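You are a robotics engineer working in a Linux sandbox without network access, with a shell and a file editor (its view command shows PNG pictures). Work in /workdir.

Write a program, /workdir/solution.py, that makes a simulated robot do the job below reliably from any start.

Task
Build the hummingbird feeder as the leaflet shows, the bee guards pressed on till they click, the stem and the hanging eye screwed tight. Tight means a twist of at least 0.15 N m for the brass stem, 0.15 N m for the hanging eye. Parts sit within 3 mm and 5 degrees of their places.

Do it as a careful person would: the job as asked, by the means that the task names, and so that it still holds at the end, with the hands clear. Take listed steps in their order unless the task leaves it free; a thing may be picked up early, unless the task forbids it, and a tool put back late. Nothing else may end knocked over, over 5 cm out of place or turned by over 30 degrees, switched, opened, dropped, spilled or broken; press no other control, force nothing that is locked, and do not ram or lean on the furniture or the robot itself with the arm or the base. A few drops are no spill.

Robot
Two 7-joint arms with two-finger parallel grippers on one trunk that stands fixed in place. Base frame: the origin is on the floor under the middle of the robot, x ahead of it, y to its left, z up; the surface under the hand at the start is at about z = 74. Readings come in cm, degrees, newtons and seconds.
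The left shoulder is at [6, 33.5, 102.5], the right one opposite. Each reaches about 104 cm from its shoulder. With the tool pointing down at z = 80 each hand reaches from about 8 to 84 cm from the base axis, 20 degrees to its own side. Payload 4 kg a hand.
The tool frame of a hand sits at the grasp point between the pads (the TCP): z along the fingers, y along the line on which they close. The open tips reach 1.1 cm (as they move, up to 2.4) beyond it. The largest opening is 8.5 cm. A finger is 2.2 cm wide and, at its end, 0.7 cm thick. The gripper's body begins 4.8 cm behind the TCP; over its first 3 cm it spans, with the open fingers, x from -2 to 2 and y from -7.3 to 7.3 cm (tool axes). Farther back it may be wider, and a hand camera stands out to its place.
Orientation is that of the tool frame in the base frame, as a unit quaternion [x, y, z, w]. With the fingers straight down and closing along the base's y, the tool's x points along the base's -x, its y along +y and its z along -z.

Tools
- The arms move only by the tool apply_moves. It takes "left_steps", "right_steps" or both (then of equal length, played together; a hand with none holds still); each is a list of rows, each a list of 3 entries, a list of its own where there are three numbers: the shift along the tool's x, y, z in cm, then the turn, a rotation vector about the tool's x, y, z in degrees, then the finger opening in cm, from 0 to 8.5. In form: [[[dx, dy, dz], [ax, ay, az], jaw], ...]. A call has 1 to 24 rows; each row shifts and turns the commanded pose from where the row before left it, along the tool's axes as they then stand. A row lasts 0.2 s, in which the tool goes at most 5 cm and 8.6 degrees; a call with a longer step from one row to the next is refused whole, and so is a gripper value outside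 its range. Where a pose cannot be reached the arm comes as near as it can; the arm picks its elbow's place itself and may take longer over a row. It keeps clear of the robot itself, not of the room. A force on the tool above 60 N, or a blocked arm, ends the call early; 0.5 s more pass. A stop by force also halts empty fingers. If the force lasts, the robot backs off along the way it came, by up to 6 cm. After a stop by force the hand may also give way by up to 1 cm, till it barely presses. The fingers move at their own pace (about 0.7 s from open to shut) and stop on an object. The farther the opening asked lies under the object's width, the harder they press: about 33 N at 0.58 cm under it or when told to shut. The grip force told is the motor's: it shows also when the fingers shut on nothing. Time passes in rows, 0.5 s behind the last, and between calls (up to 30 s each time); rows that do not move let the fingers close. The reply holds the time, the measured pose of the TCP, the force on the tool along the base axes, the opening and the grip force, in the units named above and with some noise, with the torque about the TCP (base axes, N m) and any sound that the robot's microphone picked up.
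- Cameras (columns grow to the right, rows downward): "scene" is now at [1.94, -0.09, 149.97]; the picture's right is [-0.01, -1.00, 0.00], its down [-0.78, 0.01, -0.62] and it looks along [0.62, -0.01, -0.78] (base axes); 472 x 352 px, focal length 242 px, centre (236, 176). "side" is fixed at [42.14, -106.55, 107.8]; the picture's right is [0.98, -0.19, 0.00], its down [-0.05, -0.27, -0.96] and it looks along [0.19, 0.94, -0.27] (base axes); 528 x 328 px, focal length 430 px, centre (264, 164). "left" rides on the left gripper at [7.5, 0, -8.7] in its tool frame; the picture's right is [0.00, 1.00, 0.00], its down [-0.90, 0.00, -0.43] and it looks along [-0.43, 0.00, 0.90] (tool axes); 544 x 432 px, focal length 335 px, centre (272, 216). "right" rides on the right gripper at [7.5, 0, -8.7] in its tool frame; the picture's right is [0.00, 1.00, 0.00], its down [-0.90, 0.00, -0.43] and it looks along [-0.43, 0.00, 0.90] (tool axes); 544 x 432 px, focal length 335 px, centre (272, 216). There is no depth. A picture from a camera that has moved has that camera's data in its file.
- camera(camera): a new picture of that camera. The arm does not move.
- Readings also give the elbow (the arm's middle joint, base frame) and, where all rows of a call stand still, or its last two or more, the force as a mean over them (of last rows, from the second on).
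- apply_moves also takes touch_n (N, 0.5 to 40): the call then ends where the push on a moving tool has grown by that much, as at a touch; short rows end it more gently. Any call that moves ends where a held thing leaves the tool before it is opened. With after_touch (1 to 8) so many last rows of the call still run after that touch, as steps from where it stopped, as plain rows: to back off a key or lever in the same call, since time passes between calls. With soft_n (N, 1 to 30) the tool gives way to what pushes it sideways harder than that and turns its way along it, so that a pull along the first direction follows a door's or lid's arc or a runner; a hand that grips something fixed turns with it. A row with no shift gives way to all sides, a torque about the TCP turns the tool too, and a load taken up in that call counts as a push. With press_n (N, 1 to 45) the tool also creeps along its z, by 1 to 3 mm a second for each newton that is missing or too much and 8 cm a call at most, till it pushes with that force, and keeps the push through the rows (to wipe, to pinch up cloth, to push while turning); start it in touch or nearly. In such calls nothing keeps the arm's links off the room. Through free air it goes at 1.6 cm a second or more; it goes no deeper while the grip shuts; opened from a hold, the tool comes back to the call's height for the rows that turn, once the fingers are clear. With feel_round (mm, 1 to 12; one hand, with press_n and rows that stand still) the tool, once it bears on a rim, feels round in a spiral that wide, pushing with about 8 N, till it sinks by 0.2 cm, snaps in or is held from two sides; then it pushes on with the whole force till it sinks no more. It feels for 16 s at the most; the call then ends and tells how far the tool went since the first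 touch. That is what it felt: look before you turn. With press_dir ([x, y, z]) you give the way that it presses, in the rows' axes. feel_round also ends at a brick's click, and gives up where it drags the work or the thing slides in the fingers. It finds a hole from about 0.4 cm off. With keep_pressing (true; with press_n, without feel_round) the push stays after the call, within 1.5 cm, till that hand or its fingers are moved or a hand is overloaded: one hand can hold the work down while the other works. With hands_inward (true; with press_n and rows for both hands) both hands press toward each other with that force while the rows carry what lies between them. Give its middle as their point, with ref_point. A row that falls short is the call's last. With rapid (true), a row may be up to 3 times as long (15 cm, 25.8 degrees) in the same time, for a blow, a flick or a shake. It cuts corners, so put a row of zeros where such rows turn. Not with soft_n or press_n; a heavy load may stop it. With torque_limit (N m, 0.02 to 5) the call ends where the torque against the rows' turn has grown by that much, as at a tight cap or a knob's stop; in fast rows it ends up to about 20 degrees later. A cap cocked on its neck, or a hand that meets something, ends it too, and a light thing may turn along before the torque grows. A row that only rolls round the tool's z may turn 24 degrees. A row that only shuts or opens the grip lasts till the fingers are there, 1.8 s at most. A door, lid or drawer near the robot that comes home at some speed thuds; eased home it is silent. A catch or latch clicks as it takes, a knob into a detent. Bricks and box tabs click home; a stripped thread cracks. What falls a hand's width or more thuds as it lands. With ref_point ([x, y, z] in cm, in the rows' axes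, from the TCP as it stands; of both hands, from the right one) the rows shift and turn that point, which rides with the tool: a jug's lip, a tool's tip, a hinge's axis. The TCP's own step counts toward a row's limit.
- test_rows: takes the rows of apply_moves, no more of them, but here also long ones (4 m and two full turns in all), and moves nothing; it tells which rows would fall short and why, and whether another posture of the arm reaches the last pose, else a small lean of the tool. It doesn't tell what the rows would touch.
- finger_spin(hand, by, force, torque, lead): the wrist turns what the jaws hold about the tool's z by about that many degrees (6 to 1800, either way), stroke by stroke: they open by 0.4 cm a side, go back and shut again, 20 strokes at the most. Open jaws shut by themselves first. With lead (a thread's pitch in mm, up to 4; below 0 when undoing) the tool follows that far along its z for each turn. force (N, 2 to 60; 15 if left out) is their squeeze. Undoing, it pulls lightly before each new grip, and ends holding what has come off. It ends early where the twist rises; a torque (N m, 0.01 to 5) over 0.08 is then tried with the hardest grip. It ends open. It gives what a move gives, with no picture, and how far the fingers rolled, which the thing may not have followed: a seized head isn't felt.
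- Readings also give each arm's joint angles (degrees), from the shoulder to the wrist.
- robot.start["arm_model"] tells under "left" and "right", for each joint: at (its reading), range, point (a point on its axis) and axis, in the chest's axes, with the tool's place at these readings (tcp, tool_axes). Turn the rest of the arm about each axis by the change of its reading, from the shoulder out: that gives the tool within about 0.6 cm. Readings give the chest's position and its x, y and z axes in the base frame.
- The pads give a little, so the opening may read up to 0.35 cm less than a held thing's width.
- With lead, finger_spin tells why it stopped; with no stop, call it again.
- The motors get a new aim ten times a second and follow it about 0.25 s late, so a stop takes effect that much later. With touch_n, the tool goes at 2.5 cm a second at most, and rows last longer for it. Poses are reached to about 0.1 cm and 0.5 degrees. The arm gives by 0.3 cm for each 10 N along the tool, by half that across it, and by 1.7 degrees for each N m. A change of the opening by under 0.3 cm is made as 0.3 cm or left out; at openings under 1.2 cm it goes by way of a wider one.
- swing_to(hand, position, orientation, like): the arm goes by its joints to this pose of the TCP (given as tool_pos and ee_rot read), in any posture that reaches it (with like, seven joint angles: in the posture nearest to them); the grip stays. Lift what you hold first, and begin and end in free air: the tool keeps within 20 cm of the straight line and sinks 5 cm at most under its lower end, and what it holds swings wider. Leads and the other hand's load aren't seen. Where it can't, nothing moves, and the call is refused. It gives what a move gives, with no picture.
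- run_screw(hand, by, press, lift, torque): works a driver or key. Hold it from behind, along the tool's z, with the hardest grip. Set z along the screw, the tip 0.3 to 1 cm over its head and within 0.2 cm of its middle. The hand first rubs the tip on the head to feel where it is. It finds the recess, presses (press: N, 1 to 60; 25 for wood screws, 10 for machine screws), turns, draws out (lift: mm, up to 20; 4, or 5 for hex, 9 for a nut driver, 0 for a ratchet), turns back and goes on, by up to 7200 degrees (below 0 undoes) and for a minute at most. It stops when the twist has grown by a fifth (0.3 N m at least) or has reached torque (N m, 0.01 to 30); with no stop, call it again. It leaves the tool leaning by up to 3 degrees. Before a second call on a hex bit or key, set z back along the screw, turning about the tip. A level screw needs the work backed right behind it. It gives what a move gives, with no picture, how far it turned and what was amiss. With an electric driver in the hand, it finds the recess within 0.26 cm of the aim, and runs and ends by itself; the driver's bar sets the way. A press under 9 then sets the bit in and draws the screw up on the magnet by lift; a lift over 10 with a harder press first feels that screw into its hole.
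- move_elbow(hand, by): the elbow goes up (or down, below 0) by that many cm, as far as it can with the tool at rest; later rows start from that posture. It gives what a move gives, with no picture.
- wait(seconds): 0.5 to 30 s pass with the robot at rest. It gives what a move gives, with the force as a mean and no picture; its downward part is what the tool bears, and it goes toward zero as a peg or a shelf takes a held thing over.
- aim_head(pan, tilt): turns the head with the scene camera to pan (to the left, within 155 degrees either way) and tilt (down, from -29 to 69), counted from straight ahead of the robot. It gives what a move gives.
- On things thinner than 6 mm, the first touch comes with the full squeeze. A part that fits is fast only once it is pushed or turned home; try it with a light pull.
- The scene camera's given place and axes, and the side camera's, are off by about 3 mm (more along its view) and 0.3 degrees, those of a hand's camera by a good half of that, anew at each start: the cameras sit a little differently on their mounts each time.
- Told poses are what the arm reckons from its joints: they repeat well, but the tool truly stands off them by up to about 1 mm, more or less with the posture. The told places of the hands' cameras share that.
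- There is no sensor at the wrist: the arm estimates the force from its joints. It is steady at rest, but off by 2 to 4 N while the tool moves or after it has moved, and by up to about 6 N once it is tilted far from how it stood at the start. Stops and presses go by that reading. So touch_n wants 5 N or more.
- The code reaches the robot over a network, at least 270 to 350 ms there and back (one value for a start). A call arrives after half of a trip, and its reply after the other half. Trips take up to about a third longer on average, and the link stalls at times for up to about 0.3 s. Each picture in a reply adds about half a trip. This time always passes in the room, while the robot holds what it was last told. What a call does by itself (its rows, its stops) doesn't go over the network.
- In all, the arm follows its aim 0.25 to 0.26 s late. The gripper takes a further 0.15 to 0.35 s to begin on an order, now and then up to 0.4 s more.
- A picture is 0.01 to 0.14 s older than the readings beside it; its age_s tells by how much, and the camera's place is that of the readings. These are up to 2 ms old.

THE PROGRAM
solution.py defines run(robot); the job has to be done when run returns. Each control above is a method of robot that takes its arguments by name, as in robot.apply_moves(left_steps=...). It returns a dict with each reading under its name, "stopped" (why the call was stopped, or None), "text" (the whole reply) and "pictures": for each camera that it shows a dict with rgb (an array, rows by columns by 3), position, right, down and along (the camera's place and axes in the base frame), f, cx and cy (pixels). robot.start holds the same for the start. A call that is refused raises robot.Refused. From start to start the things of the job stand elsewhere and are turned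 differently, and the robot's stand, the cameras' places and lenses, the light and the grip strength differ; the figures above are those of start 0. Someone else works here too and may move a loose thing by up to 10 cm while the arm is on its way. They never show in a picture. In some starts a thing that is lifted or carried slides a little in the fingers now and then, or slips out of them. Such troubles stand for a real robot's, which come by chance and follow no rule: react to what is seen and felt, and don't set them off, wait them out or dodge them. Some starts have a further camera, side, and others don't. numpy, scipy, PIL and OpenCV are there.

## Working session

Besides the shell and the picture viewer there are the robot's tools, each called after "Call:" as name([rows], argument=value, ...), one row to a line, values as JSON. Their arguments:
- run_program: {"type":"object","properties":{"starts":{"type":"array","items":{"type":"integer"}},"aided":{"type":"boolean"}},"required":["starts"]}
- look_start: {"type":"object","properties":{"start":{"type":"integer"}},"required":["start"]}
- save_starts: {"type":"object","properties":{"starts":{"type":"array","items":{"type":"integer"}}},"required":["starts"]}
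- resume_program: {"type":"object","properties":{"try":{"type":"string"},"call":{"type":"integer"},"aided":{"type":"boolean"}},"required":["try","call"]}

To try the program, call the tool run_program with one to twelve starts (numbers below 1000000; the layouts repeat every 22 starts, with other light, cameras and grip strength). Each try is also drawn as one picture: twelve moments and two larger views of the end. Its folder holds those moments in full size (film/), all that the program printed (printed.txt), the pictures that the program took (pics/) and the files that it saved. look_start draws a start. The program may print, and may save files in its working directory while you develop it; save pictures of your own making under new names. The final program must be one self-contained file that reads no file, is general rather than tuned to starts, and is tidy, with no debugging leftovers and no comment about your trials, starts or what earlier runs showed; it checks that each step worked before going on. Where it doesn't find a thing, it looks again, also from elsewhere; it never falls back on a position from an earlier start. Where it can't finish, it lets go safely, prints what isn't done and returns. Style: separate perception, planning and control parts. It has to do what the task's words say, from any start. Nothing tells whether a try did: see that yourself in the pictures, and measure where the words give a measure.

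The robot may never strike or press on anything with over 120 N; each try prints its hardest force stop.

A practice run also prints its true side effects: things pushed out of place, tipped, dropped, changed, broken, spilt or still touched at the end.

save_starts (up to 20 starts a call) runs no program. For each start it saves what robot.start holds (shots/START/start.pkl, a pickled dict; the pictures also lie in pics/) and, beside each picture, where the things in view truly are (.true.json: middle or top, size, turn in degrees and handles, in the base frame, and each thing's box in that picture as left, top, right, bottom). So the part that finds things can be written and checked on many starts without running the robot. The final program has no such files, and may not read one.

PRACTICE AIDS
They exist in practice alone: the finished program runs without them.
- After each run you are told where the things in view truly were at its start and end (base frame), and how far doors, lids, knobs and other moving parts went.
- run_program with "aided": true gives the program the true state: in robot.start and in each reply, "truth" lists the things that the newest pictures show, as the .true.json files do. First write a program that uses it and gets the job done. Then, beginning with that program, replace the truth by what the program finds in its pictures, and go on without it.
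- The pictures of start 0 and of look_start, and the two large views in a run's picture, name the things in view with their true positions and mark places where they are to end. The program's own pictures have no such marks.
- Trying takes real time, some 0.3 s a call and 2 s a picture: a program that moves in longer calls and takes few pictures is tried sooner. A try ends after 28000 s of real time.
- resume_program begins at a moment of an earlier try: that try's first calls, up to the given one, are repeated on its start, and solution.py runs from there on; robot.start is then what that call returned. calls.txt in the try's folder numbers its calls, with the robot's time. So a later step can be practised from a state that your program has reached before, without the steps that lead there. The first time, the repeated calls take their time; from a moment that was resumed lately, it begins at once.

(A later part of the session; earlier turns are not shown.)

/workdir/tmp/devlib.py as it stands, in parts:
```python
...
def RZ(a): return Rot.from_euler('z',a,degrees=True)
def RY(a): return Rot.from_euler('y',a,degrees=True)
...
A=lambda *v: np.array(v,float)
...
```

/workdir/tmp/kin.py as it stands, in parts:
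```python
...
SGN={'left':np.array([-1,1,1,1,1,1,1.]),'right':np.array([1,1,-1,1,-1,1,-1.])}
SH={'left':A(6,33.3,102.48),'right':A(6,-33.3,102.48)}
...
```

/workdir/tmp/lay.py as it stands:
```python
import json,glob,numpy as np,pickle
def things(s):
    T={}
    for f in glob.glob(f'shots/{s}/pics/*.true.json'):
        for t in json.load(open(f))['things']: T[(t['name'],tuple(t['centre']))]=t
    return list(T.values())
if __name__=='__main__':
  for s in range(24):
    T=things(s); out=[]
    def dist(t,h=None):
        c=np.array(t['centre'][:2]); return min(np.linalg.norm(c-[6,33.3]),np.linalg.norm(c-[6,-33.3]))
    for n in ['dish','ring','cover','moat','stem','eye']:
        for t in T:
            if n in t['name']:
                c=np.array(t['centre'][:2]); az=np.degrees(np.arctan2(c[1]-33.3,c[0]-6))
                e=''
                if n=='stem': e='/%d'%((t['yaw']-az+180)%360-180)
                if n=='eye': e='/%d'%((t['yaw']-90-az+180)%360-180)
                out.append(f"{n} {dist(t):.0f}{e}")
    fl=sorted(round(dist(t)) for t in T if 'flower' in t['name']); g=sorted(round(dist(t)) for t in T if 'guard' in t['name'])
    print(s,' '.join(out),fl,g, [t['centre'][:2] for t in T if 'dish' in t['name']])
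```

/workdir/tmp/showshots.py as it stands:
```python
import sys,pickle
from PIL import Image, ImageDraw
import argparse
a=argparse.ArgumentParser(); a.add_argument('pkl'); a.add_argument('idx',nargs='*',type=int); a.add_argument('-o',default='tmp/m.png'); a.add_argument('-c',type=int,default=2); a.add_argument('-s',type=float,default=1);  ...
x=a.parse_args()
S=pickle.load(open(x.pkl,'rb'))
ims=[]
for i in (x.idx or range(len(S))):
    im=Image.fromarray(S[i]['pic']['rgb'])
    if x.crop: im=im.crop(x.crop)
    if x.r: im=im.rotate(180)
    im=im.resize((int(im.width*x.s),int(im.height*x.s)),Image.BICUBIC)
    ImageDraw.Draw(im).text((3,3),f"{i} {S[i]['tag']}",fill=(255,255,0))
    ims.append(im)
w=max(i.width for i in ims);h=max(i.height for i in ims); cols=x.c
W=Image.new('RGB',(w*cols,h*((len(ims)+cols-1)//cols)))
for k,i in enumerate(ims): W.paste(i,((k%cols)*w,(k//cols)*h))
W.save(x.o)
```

View /workdir/tmp/m.png

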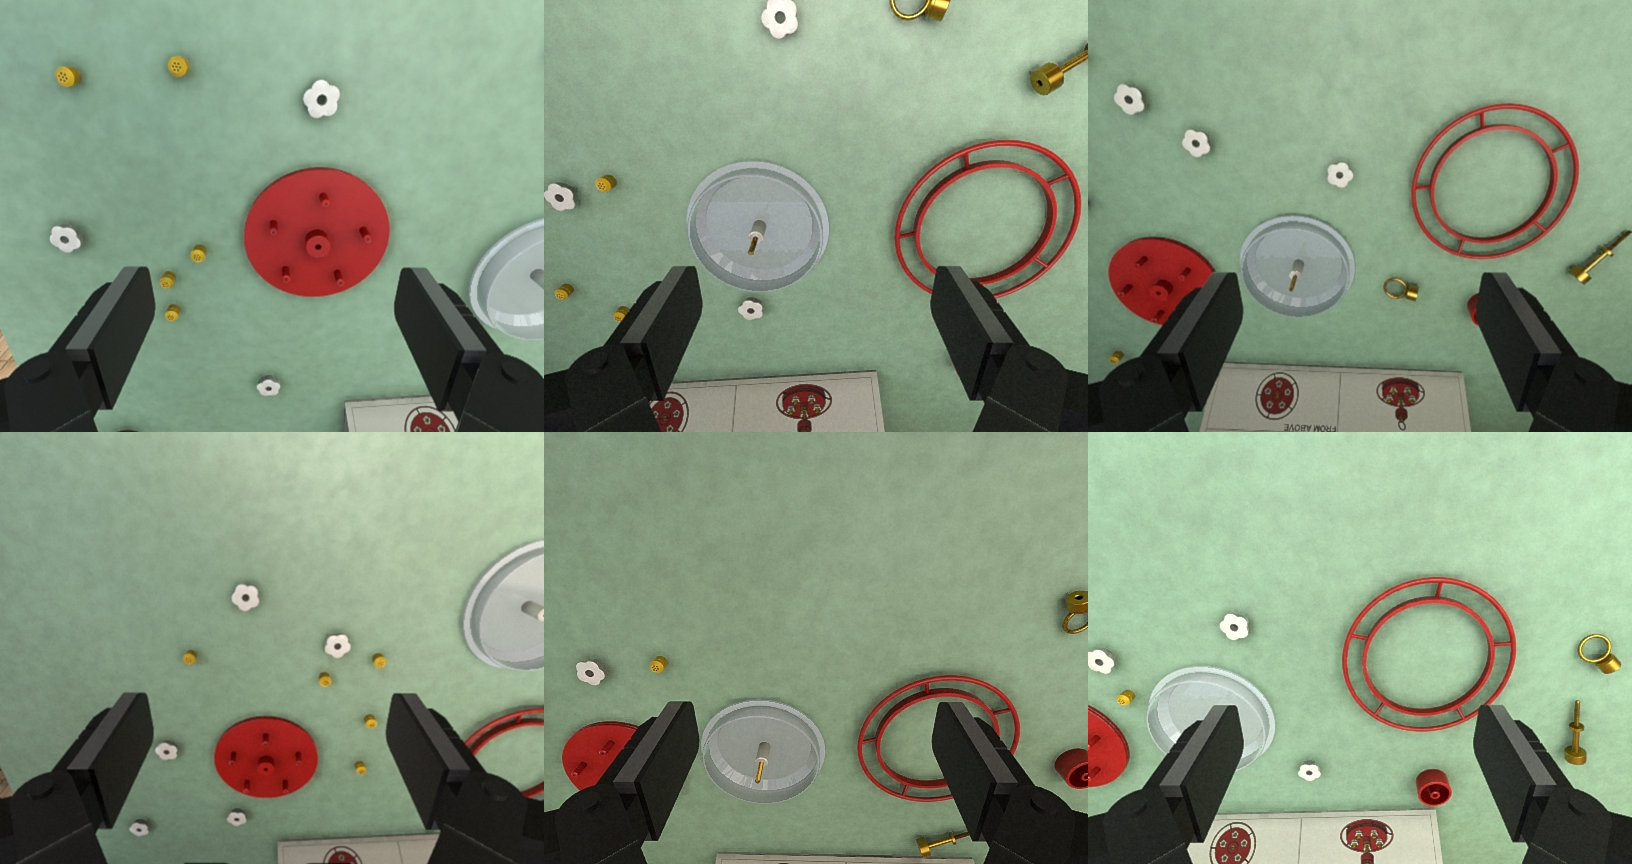

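```bash
cd /workdir; python3 tmp/showshots.py runs/014_start0/shots.pkl 0 1 2 3 4 5 -c 3 -o tmp/m.png; python3 tmp/showshots.py runs/015_start0/shots.pkl 0 2 3 5 7 8 9 10 11 -c 3 -o tmp/m2.png
```

```text
(no output)
```

View /workdir/tmp/m.png

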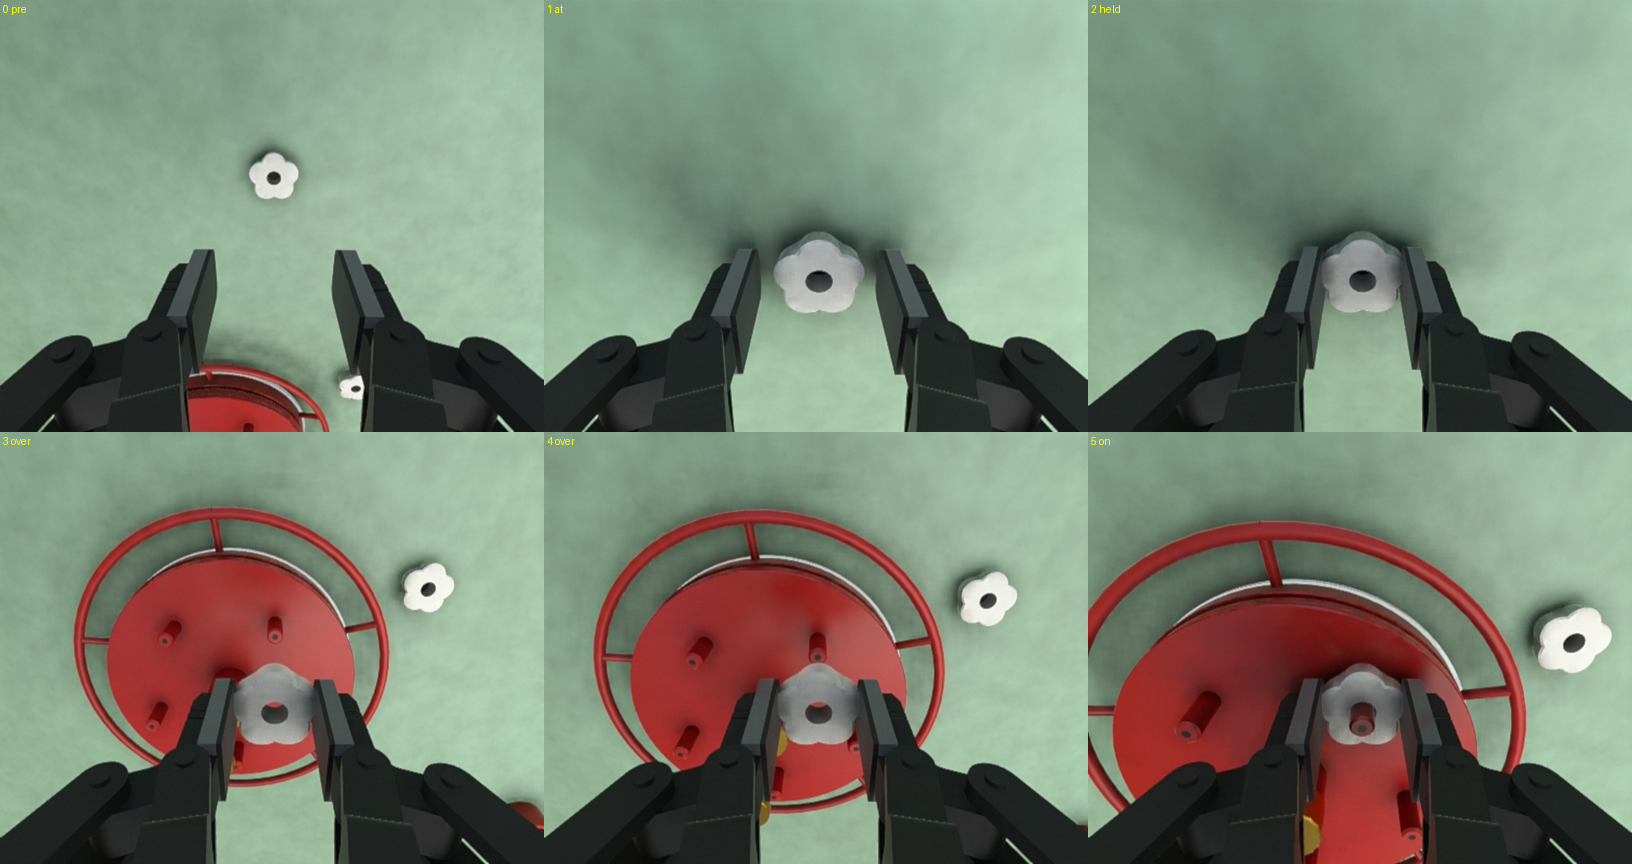

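View /workdir/tmp/m2.png

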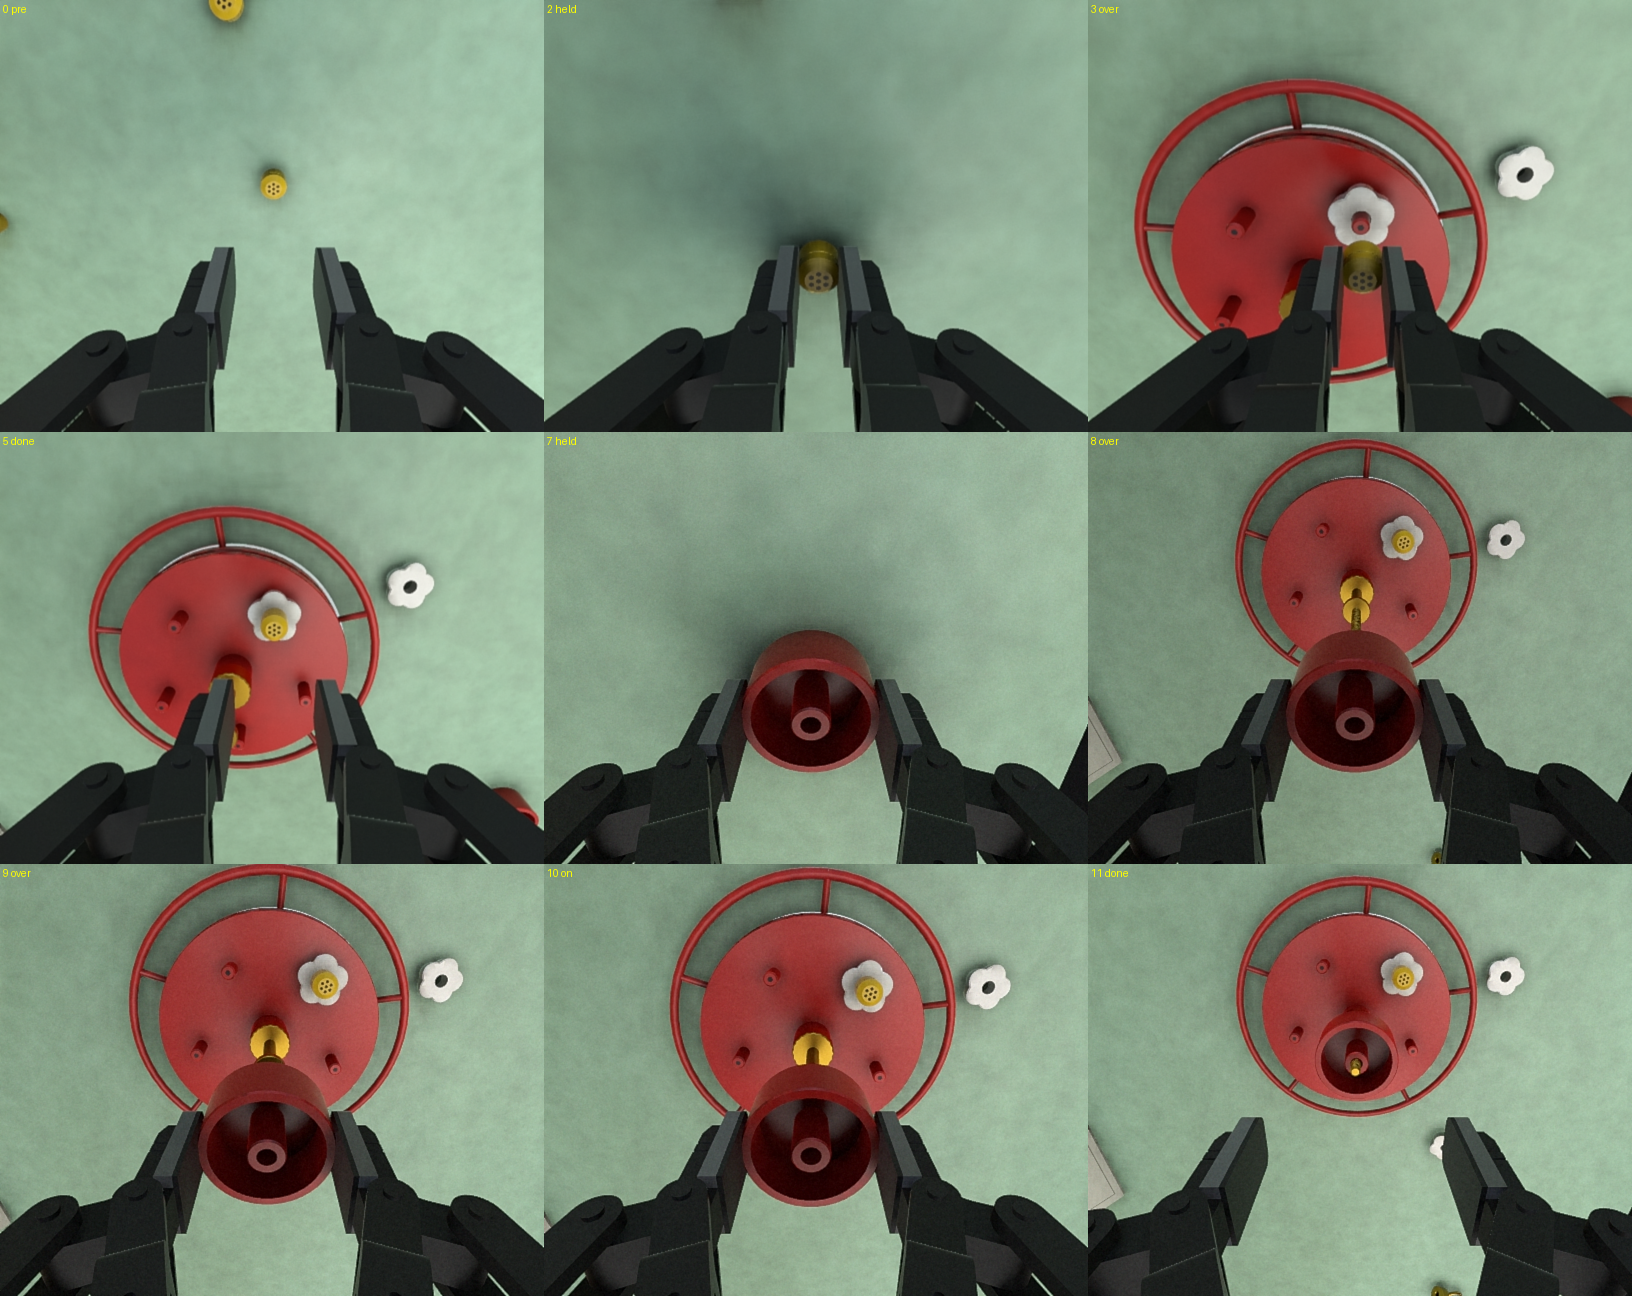

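```bash
cd /workdir; python3 tmp/lay.py | head -22; cat > tmp/sw.py <<'E'
import re,sys,numpy as np
exec(open('tmp/devlib.py').read().split('class Dev')[0]); exec(open('tmp/kin.py').read())
def swivel(h,q):
    q=np.array(q)*SGN[h]
    F3=Rot.from_euler('ZYZ',q[:3],degrees=True); u=F3.apply([0,0,1]); f=(F3*RY(q[3])).apply([0,0,1])
    v=42.08*u+31.43*f; L=np.linalg.norm(v); v/=L
    up=A(0,0,1)-v*v[2]; up/=np.linalg.norm(up); out=np.cross(up,v)*(1 if h=='left' else -1)
    return np.degrees(np.arctan2(u@out,u@up))
for l in open(sys.argv[1]):
    m=re.match(r'(\d+) ([\d.]+) (\w+) ([lr]) (\[.*?\]).* q \[(.*?)\]',l)
    if m:
        q=[int(x) for x in m[6].split()]; h='left' if m[4]=='l' else 'right'
        print(m[1],m[3],m[4],m[5],q,round(swivel(h,q)))
E
python3 tmp/sw.py runs/019_start11/printed.txt | awk 'NR%2==0' | head -50
```

```text
0 dish 69 ring 60 cover 57 moat 33 stem 40/-29 eye 38/131 [43, 46, 48, 62, 81] [41, 45, 60, 64, 69] [[68.1, -3.5]]
1 dish 63 ring 64 cover 65 moat 47 stem 43/5 eye 72/51 [37, 44, 45, 52, 69] [46, 50, 62, 74, 78] [[63.4, 6.6]]
2 dish 65 ring 60 cover 56 moat 43 stem 54/-99 eye 55/-33 [38, 41, 44, 53, 55] [33, 37, 77, 77, 78] [[62.1, -1.2]]
3 dish 63 ring 57 cover 76 moat 78 stem 39/112 eye 36/-89 [43, 54, 56, 60, 75] [41, 57, 63, 68, 73] [[63.0, 7.0]]
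4 dish 47 ring 63 cover 57 moat 44 stem 34/100 eye 44/-174 [43, 46, 55, 69, 73] [38, 54, 61, 79, 79] [[47.2, 10.0]]
5 dish 62 ring 49 cover 71 moat 69 stem 65/113 eye 64/-100 [47, 49, 49, 55, 57] [42, 45, 51, 60, 81] [[65.9, 19.1]]
6 dish 49 ring 64 cover 70 moat 77 stem 44/-91 eye 61/120 [41, 46, 51, 52, 57] [38, 46, 62, 62, 77] [[45.9, 5.1]]
7 dish 58 ring 56 cover 68 moat 79 stem 81/-70 eye 58/155 [31, 42, 47, 72, 76] [56, 57, 57, 65, 72] [[59.6, 10.9]]
8 dish 54 ring 74 cover 68 moat 41 stem 90/-10 eye 59/159 [42, 49, 67, 81, 86] [51, 53, 54, 63, 71] [[49.5, -0.9]]
9 dish 72 ring 52 cover 73 moat 79 stem 51/109 eye 83/-131 [47, 48, 49, 59, 59] [40, 52, 62, 64, 74] [[73.2, 8.1]]
10 dish 46 ring 51 cover 66 moat 56 stem 58/-37 eye 68/-84 [32, 40, 41, 57, 81] [46, 51, 65, 79, 86] [[44.4, -8.4]]
11 dish 52 ring 45 cover 65 moat 80 stem 64/57 eye 78/17 [45, 46, 64, 70, 73] [38, 42, 45, 53, 64] [[52.4, -10.2]]
12 dish 72 ring 51 cover 63 moat 80 stem 40/-26 eye 67/131 [33, 42, 49, 52, 55] [33, 54, 56, 64, 82] [[70.1, -0.1]]
13 dish 61 ring 57 cover 60 moat 58 stem 75/118 eye 37/37 [32, 44, 68, 69, 76] [45, 57, 62, 74, 84] [[61.3, -7.8]]
14 dish 68 ring 43 cover 67 moat 68 stem 52/175 eye 65/57 [49, 52, 52, 64, 65] [54, 59, 73, 78, 84] [[69.9, 8.8]]
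15 dish 59 ring 54 cover 58 moat 50 stem 27/133 eye 72/-134 [51, 53, 71, 71, 75] [35, 47, 59, 67, 67] [[55.4, -0.3]]
16 dish 61 ring 63 cover 67 moat 35 stem 42/-92 eye 43/-72 [43, 45, 53, 60, 70] [49, 59, 63, 69, 84] [[62.9, 11.0]]
17 dish 70 ring 55 cover 70 moat 76 stem 68/174 eye 57/-152 [56, 60, 65, 75, 89] [46, 48, 55, 65] [[69.2, 3.4]]
18 dish 64 ring 45 cover 67 moat 70 stem 77/-11 eye 82/-125 [40, 49, 50, 52, 79] [41, 45, 51, 60, 61] [[66.3, 10.9]]
19 dish 69 ring 52 cover 44 moat 84 stem 61/-63 eye 51/116 [53, 56, 58, 65, 72] [44, 59, 61, 66, 71] [[72.3, 13.1]]
20 dish 48 ring 49 cover 69 moat 75 stem 60/9 eye 52/-150 [36, 46, 51, 53, 75] [41, 48, 56, 61, 65] [[46.0, -6.0]]
21 dish 66 ring 38 cover 66 moat 87 stem 67/71 eye 49/-103 [49, 56, 64, 72, 80] [39, 39, 42, 43, 44] [[63.0, 0.0]]
```

```bash
cd /workdir; head -c 2500 runs/019_start11/printed.txt; echo; sed -n '/^def main/,$p' solution.py | head -80
```

```text
feeder cover grip 42.8 BAD
    [-0.03 -0.13  1.95] 0 2.4 12.7 [71.3, -36.9, 75.5]
    [-0.02 -0.06  2.01] 0 2.4 13.9 [71.2, -36.9, 79.5]
    [ 0.02 -0.03  1.99] 0 2.4 15.8 [71.1, -36.9, 90.0]
    [-0.05 -0.05  2.01] 0 2.4 19.8 [52.1, -4.9, 90.0]
    [-0.03 -0.07  2.46] 0 2.4 23.7 [71.2, -36.9, 89.6]
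    [-0.01 -0.1   2.47] 0 2.4 25.8 [71.3, -36.9, 77.0]
    [-0.   -0.03  2.44] 0 2.4 27.6 [71.2, -36.9, 77.0]
       goto 30.3 stopped in row 5 (right hand): the force on the tool changed by as much as was asked; the commanded pose now lies on the row's line, as far along as the tool got
flower grip 43.2 ok
flower grip 42.8 ok
flower grip 42.6 ok
       goto 121.9 stopped in row 5 (right hand): the force on the tool changed by as much as was asked; the commanded pose now lies on the row's line, as far along as the tool got
       goto 140.8 heard: thud | stopped in row 5 (right hand): the held thing left the tool; the commanded pose is now the measured one
bee guard grip 33.2 BAD
    [-0.05 -0.13  2.13] 1 1.59 136.2 [56.5, -50.8, 74.8]
    [-0.02 -0.08  2.08] 1 1.59 137.4 [56.5, -50.8, 78.9]
    [ 0.03 -0.05  2.12] 1 1.59 139.3 [56.4, -50.9, 89.9]
    [-4.93  4.47 17.22] 0 0.0 140.8 [51.0, -35.6, 74.8]
    [-4.88  4.48 17.2 ] 0 0.0 142.7 [51.0, -35.6, 74.8]
bee guard grip 42.6 ok
bee guard grip 43.0 ok
bee guard grip 43.0 ok

def main(d):
    d.rep=lambda h,r,tag: print('      ',tag,r['time'],d.extra(r)) if d.extra(r) else None
    T0={i:t for i,t in enumerate(d.state['truth'])}
    todo=[t for t in d.state['truth'] if any(n in t['name'] for n in('flower','guard','moat','cover','stem','eye'))]
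    n=0
    for t in todo:
        c=A(*t['centre'][:2],0); h='left' if c[1]>0 else 'right'; sg=1 if h=='left' else -1
        if not 38<np.linalg.norm((c-SH[h])[:2])<68: continue
        name=t['name']; n+=1
        if n>8: break
        jaw,z={'flower':(4.4,76.7),'bee guard':(3,76.9),'ant moat':(6.6,77.5),'feeder cover':(4.2,77.4),'brass stem':(3,76.75),'hanging eye':(5,76.6)}[name]
        yaw=90 if name not in('brass stem','hanging eye') else (t['yaw']-(90 if 'eye' in name else 0))%180
        d.up(h,92); d.goto(h,R=down(60)); d.goto(h,c+[0,0,88],down(yaw),jaw=jaw); d.call('camera',camera=h)
        t2=near(d,name,c)
        if np.linalg.norm(np.array(t2['centre'])-t['centre'])>0.3: print('MOVED',name,t['centre'],t2['centre'],d.state['time'])
        c=A(*t2['centre'][:2],0)
        if 'eye' in name: c-=1.85*A(np.cos(np.radians(t2['yaw']-90)),np.sin(np.radians(t2['yaw']-90)),0); jaw=3.4
        d.goto(h,c+[0,0,88],jaw=jaw); d.goto(h,c+[0,0,z],step=2); t3=near(d,name,c)
        if np.linalg.norm(np.array(t3['centre'])-t2['centre'])>0.3: print('MOVED LATE',name,t2['centre'],t3['centre']); continue
        d.grip(h,0); log=[]
        def off():
            p,R=d.pose(h); ts=[t for t in d.state['truth'] if t['name']==name]; t=min(ts,key=lambda t:np.linalg.norm(np.array(t['centre'])-p)); log.append((R.inv().apply(np.array(t['centre'])-p),t['tilt'],d.state[h+'_width'],d.state['time'],t['centre']))
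        off()
        for p in(c+[0,0,z+4],c+[0,0,92],A(52,sg*5,92),c+[0,0,92],c+[0,0,z+2]):
            r=d.goto(h,p,step=2.5); off()
            if r['stopped']: break
        bad=max(np.linalg.norm(l[0]-log[0][0]) for l in log)>0.17 or max(abs(l[1]-log[0][1]) for l in log)>1
        print(name,'grip',d.state[h+'_grip_force'],'BAD' if bad else 'ok')
        if bad:
            for l in log: print('   ',*l)
            d.call('wait',seconds=1); d.call('camera',camera=h); off(); print('   ',*log[-1])
        d.goto(h,c+[0,0,z],step=0.4,touch_n=5); d.grip(h,jaw); d.up(h,92); d.goto(h,[48,sg*35,95])
```

```bash
cd /workdir; for r in 004 006; do python3 tmp/sw.py runs/${r}_start0/printed.txt | head -42; echo; done
```

```text
1 goto r [68.11 -3.42 87.93] [15, 68, -48, 31, 44, 90, 142] 45
2 goto r [68.08 -3.55 77.93] [13, 74, -48, 40, 47, 78, 138] 46
3 grip r [68.08 -3.54 77.97] [13, 74, -48, 40, 47, 78, 138] 46
4 goto r [68.1  -3.46 79.39] [13, 73, -48, 39, 46, 80, 138] 46
5 goto r [57.1  -4.94 79.41] [6, 62, -50, 74, 47, 66, 121] 43
6 goto r [57.09 -4.94 77.94] [6, 63, -49, 74, 48, 64, 120] 42
7 grip r [57.   -4.95 77.87] [6, 63, -49, 74, 48, 64, 120] 42
8 goto r [57.04 -5.04 92.01] [6, 53, -53, 65, 40, 80, 126] 42
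9 goto r [ 47.28 -10.58  92.47] [-17, 35, -67, 112, 54, 45, 133] 36
11 goto l [62.91 33.38 86.09] [-11, 46, -21, 74, 17, 62, 155] 15
12 goto l [62.96 33.53 78.93] [-11, 52, -19, 78, 19, 53, 153] 15
14 goto l [62.91 33.46 77.  ] [-10, 54, -18, 79, 18, 51, 154] 15
15 grip l [62.9  33.45 77.  ] [-10, 54, -18, 79, 18, 51, 153] 15
17 goto l [62.9  33.51 84.95] [-11, 47, -20, 75, 17, 60, 154] 15
19 goto l [54.6   4.99 84.94] [20, 46, -19, 77, 16, 59, 124] 14
21 goto l [54.58  4.97 80.76] [20, 49, -19, 79, 18, 54, 123] 14
24 goto l [54.66  4.77 80.78] [21, 49, -17, 79, 16, 54, 124] 13
25 goto l [54.67  4.81 80.23] [21, 50, -17, 79, 17, 53, 124] 13
26 goto l [54.69  4.79 79.73] [21, 50, -17, 79, 17, 53, 124] 13
27 goto l [54.71  4.76 79.22] [21, 51, -17, 79, 17, 52, 124] 13
28 goto l [54.71  4.81 78.76] [21, 51, -17, 80, 17, 52, 123] 13
29 goto l [54.68  4.78 78.49] [21, 51, -17, 80, 17, 51, 123] 13
30 goto l [54.75  4.8  78.09] [21, 52, -17, 80, 17, 50, 123] 13
32 grip l [54.74  4.79 78.09] [21, 52, -17, 80, 17, 50, 123] 13
33 goto l [54.68  4.79 90.03] [19, 43, -20, 73, 15, 66, 125] 14
34 goto l [50.04 29.99 94.97] [-14, 26, -26, 95, 12, 62, 165] 12
36 goto r [ 63.2  -29.73  87.91] [-21, 55, -55, 71, 44, 74, 148] 44
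37 goto r [ 63.18 -29.65  79.95] [-21, 61, -52, 76, 49, 66, 145] 44
39 goto r [ 63.2  -29.69  77.31] [-21, 63, -50, 77, 50, 63, 144] 43
40 grip r [ 63.22 -29.7   77.35] [-21, 63, -50, 77, 50, 63, 144] 43
42 goto r [ 63.22 -29.65  85.03] [-21, 57, -53, 73, 45, 71, 147] 43
43 goto r [57.01 -5.09 84.91] [6, 57, -51, 71, 44, 71, 123] 42
44 goto l [48.04  5.76 88.76] [10, 26, -16, 128, 50, -13, 154] 7
46 goto r [57.09 -4.93 84.95] [6, 57, -51, 71, 44, 71, 123] 42
47 goto r [57.1  -4.95 84.02] [6, 58, -51, 71, 44, 70, 123] 42
48 goto r [57.13 -4.9  82.97] [6, 59, -50, 72, 45, 69, 123] 42
49 goto r [57.13 -4.89 82.08] [6, 59, -50, 72, 45, 68, 122] 42
50 goto r [57.14 -4.91 81.02] [6, 60, -49, 73, 46, 67, 122] 41
51 goto r [57.16 -4.91 80.26] [6, 61, -50, 73, 47, 66, 121] 43
52 goto r [57.07 -4.93 80.25] [6, 61, -50, 73, 47, 66, 121] 43
55 grip r [57.09 -4.93 80.25] [6, 61, -50, 73, 47, 66, 121] 43
56 goto r [57.15 -4.92 90.03] [6, 54, -53, 67, 42, 77, 126] 42
```

```bash
cd /workdir; cat > tmp/dls.py <<'E'
import re,sys,numpy as np
exec(open('tmp/devlib.py').read().split('class Dev')[0]); exec(open('tmp/kin.py').read())
def fk(h,q):
    q=np.array(q,float)*SGN[h]; R=Rot.identity(); p=SH[h].copy(); ax=[];pt=[]
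    for i,(a,L) in enumerate(zip('zyzyzyz',[0,0,42.08,0,31.43,0,30.95])):
        e=np.eye(3)['xyz'.index(a)]; ax.append(R.apply(e)*SGN[h][i]); pt.append(p.copy()); R=R*Rot.from_rotvec(e*np.radians(q[i])); p=p+R.apply([0,0,L])
    R=R*RZ(180)
    J=np.array([np.r_[np.cross(a,p-b),a] for a,b in zip(ax,pt)]).T
    return p,R,J
def track(h,q,p1,R1,n=30):
    p0,R0,_=fk(h,q); rv=(R0.inv()*R1).as_rotvec(); q=np.array(q,float)
    for i in range(1,n+1):
        for _ in range(2):
            p,R,J=fk(h,q); e=np.r_[p0+(p1-p0)*i/n-p,(R0*Rot.from_rotvec(rv*i/n)*R.inv()).as_rotvec()]
            q+=np.degrees(np.linalg.pinv(J)@e)
    return q
last={}
for l in open(sys.argv[1]):
    m=re.match(r'(\d+) ([\d.]+) (\w+) ([lr]) (\[.*?\]).* q \[(.*?)\]',l)
    if m:
        q=np.array([int(x) for x in m[6].split()]); h='left' if m[4]=='l' else 'right'
        if h in last and m[3]=='goto' and abs(q-last[h]).max()>25:
            p,R,_=fk(h,q); print(m[1],m[4],last[h],q,(track(h,last[h],p,R)-q).round())
        last[h]=q
E
for r in 007 011 014 016 017; do python3 tmp/dls.py runs/${r}_start0/printed.txt; done
```

```text
24 l [ -12   28  -27   98   14   58 -140] [  28   53  -23   49   19   80 -166] [-0.  0. -1.  0.  1.  0. -0.]
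10 r [ -24   34  -40  103   27   53 -128] [   7   45  -36   80   28   64 -147] [-1.  0. -1.  0.  1.  0. -1.]
3 r [ -30   18  -35  101   12   64 -108] [   9   38  -33   71   20   77 -140] [-1.  0. -1.  0.  1.  0. -1.]
17 r [  10   37  -31   72   19   76 -139] [ -28   18  -33  101   10   64 -107] [ 1. -0.  1.  0. -1. -0.  1.]
25 l [-80  74 -60 135 -48 -15 -39] [-78  35 -52 133 -55  20 -52] [ 0. -0.  0.  0. -0.  0.  0.]
3 l [  -7   27  -19   98   10   57 -105] [  37   54    1   85   43   86 -147] [-0. -0. -1.  0.  0.  0. -0.]
12 l [  41   54    0   76   40   94 -145] [  -6   31  -19  100   12   50 -108] [ 0. -0.  0.  0. -0. -0.  0.]
13 l [  -6   31  -19  100   12   50 -108] [-21  37 -43 100  29  55 -33] [-0.  0. -0.  0.  0.  0. -0.]
19 l [-16  47 -34 105  40  40 -42] [-24  31 -47  92  24  67 -28] [-0.  0. -0.  0.  0.  0. -0.]
20 l [-24  31 -47  92  24  67 -28] [ 25  55 -38  42  31  90 -50] [-0.  0. -2.  0.  1.  0. -0.]
```

```bash
cd /workdir; python3 tmp/showshots.py runs/006_start0/shots.pkl 1 2 6 8 9 10 13 14 16 -c 3 -o tmp/m.png; python3 - <<'E'
import pickle,numpy as np,cv2
S=pickle.load(open('runs/007_start0/shots.pkl','rb')); T=pickle.load(open('runs/017_start0/shots.pkl','rb')); U=pickle.load(open('runs/018_start0/shots.pkl','rb')); V=pickle.load(open('runs/016_start0/shots.pkl','rb'))
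ims=[S[i]['pic']['rgb'] for i in(4,5,6)]+[T[i]['pic']['rgb'] for i in(3,5,6)]+[V[2]['pic']['rgb'],T[8]['pic']['rgb'],U[0]['pic']['rgb']]
cv2.imwrite('tmp/m2.png',np.vstack([np.hstack(ims[i:i+3]) for i in(0,3,6)])[...,::-1])
E
```

```text
(no output)
```

View /workdir/tmp/m.png

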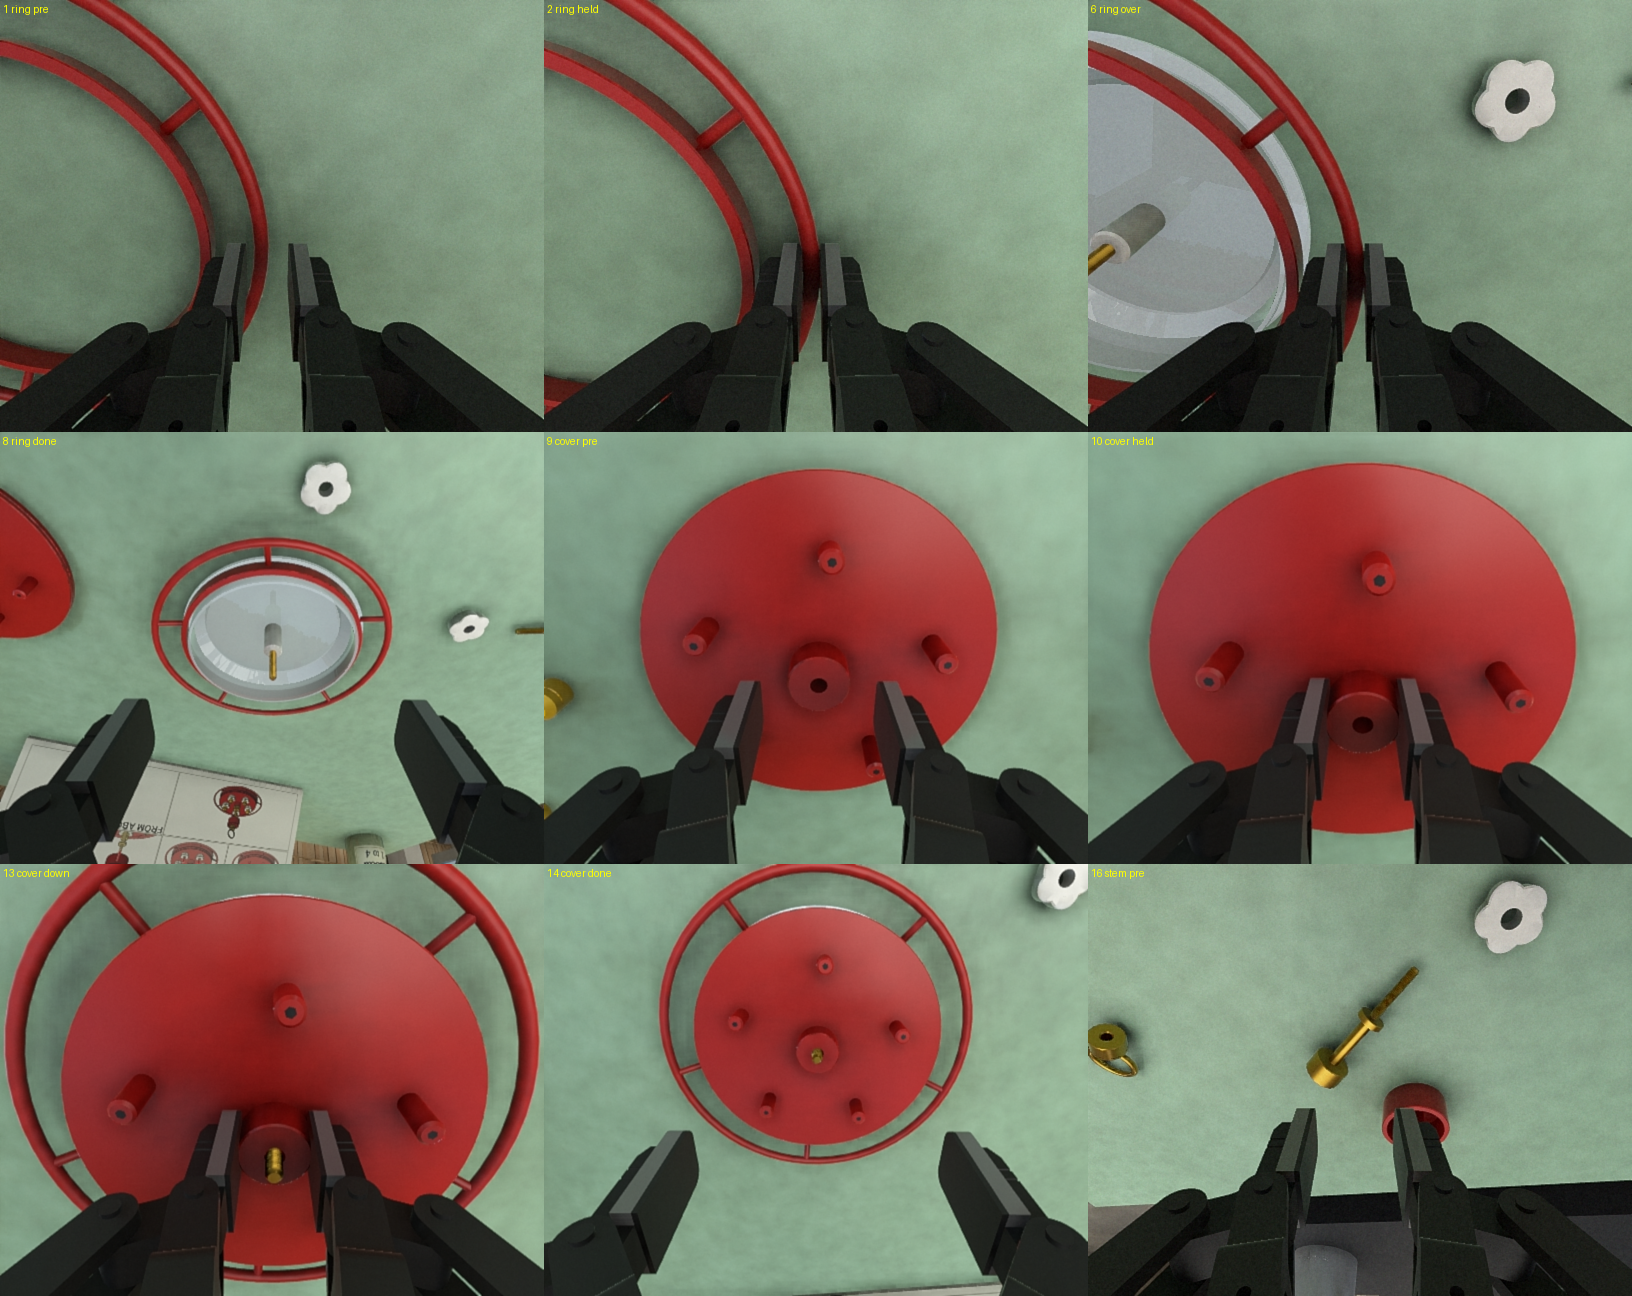

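View /workdir/tmp/m2.png

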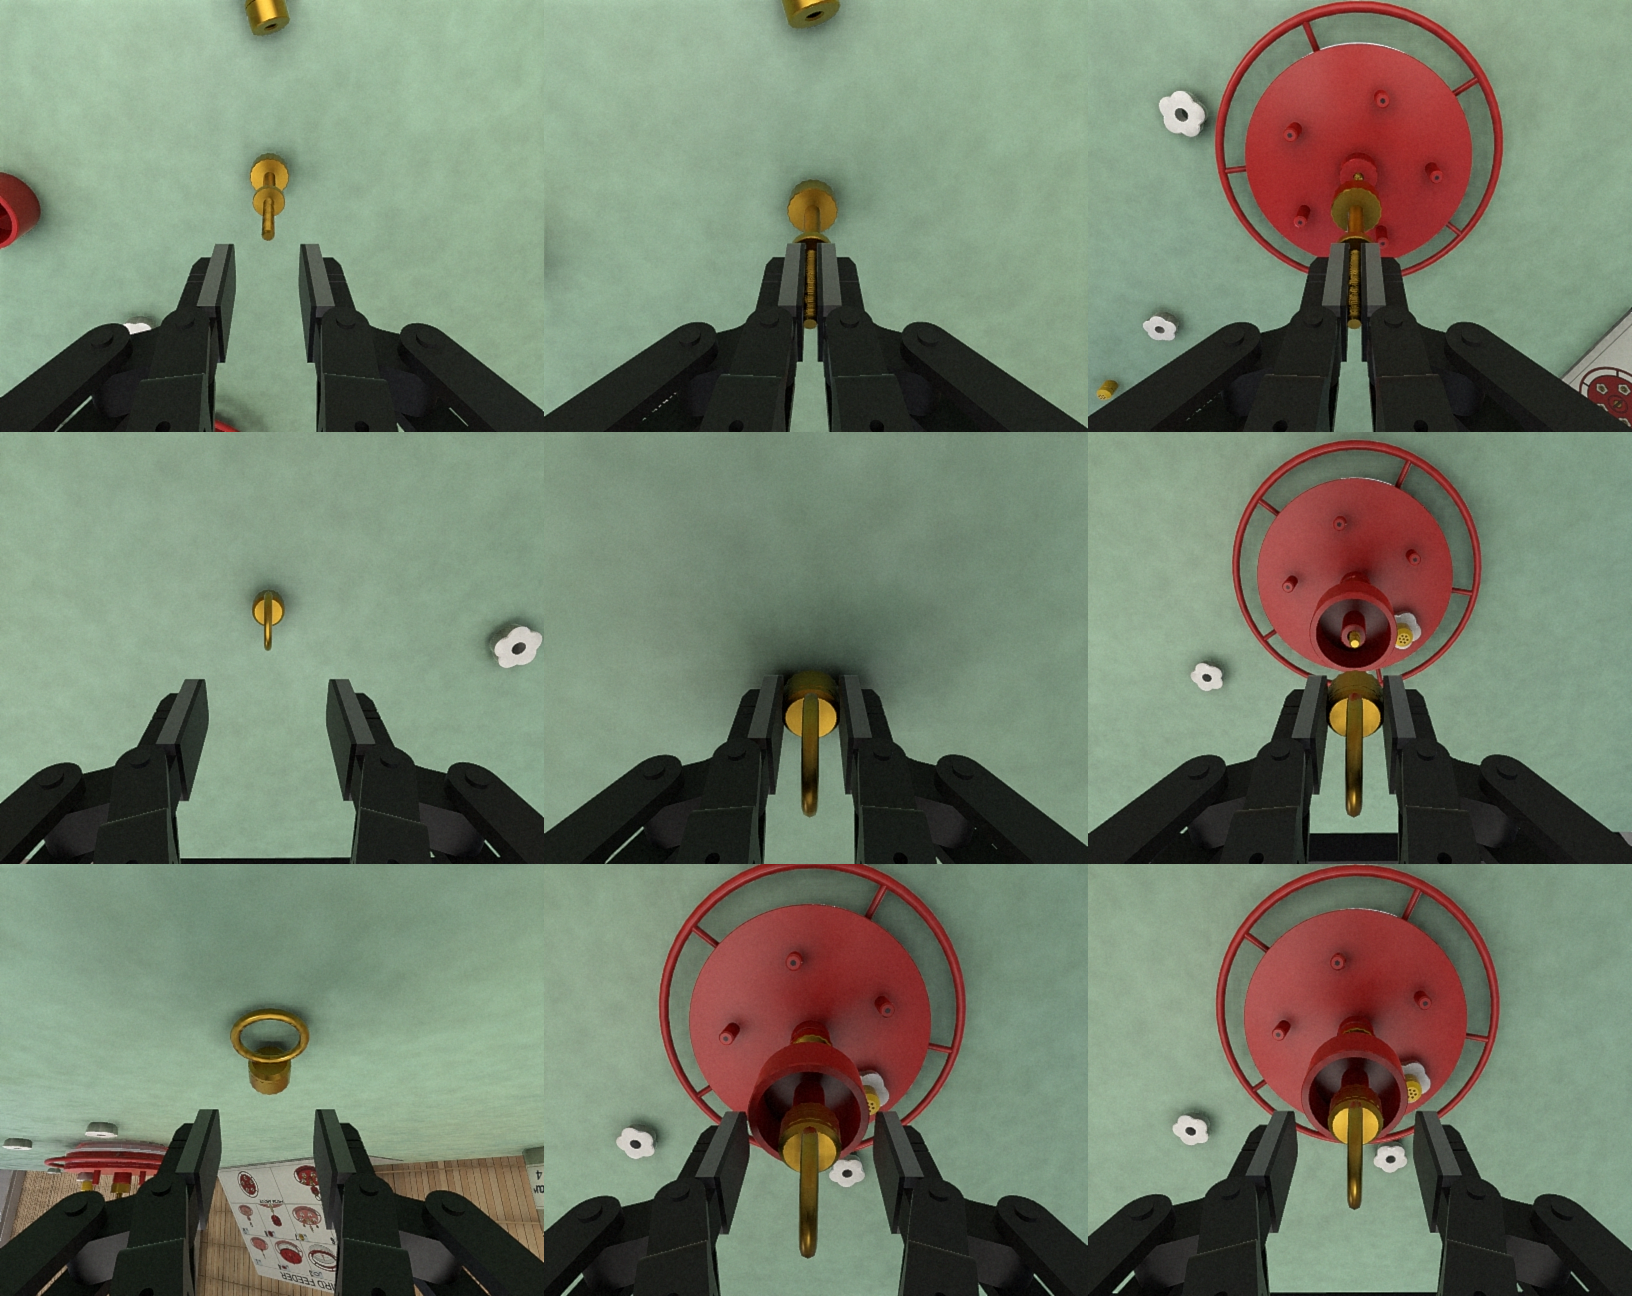

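```bash
cd /workdir; python3 tmp/showshots.py runs/005_start0/shots.pkl 2 4 6 8 12 14 -c 2 --crop 0 220 544 432 -s 1.7 -o tmp/m.png;  python3 tmp/showshots.py runs/005_start0/shots.pkl 2 6 -c 2 --crop 90 230 250 390 -s 5 -o tmp/m2.png; python3 tmp/showshots.py runs/004_start0/shots.pkl 2 5 8 11 15 23 -c 3 -o tmp/m3.png -r
```

```text
(no output)
```

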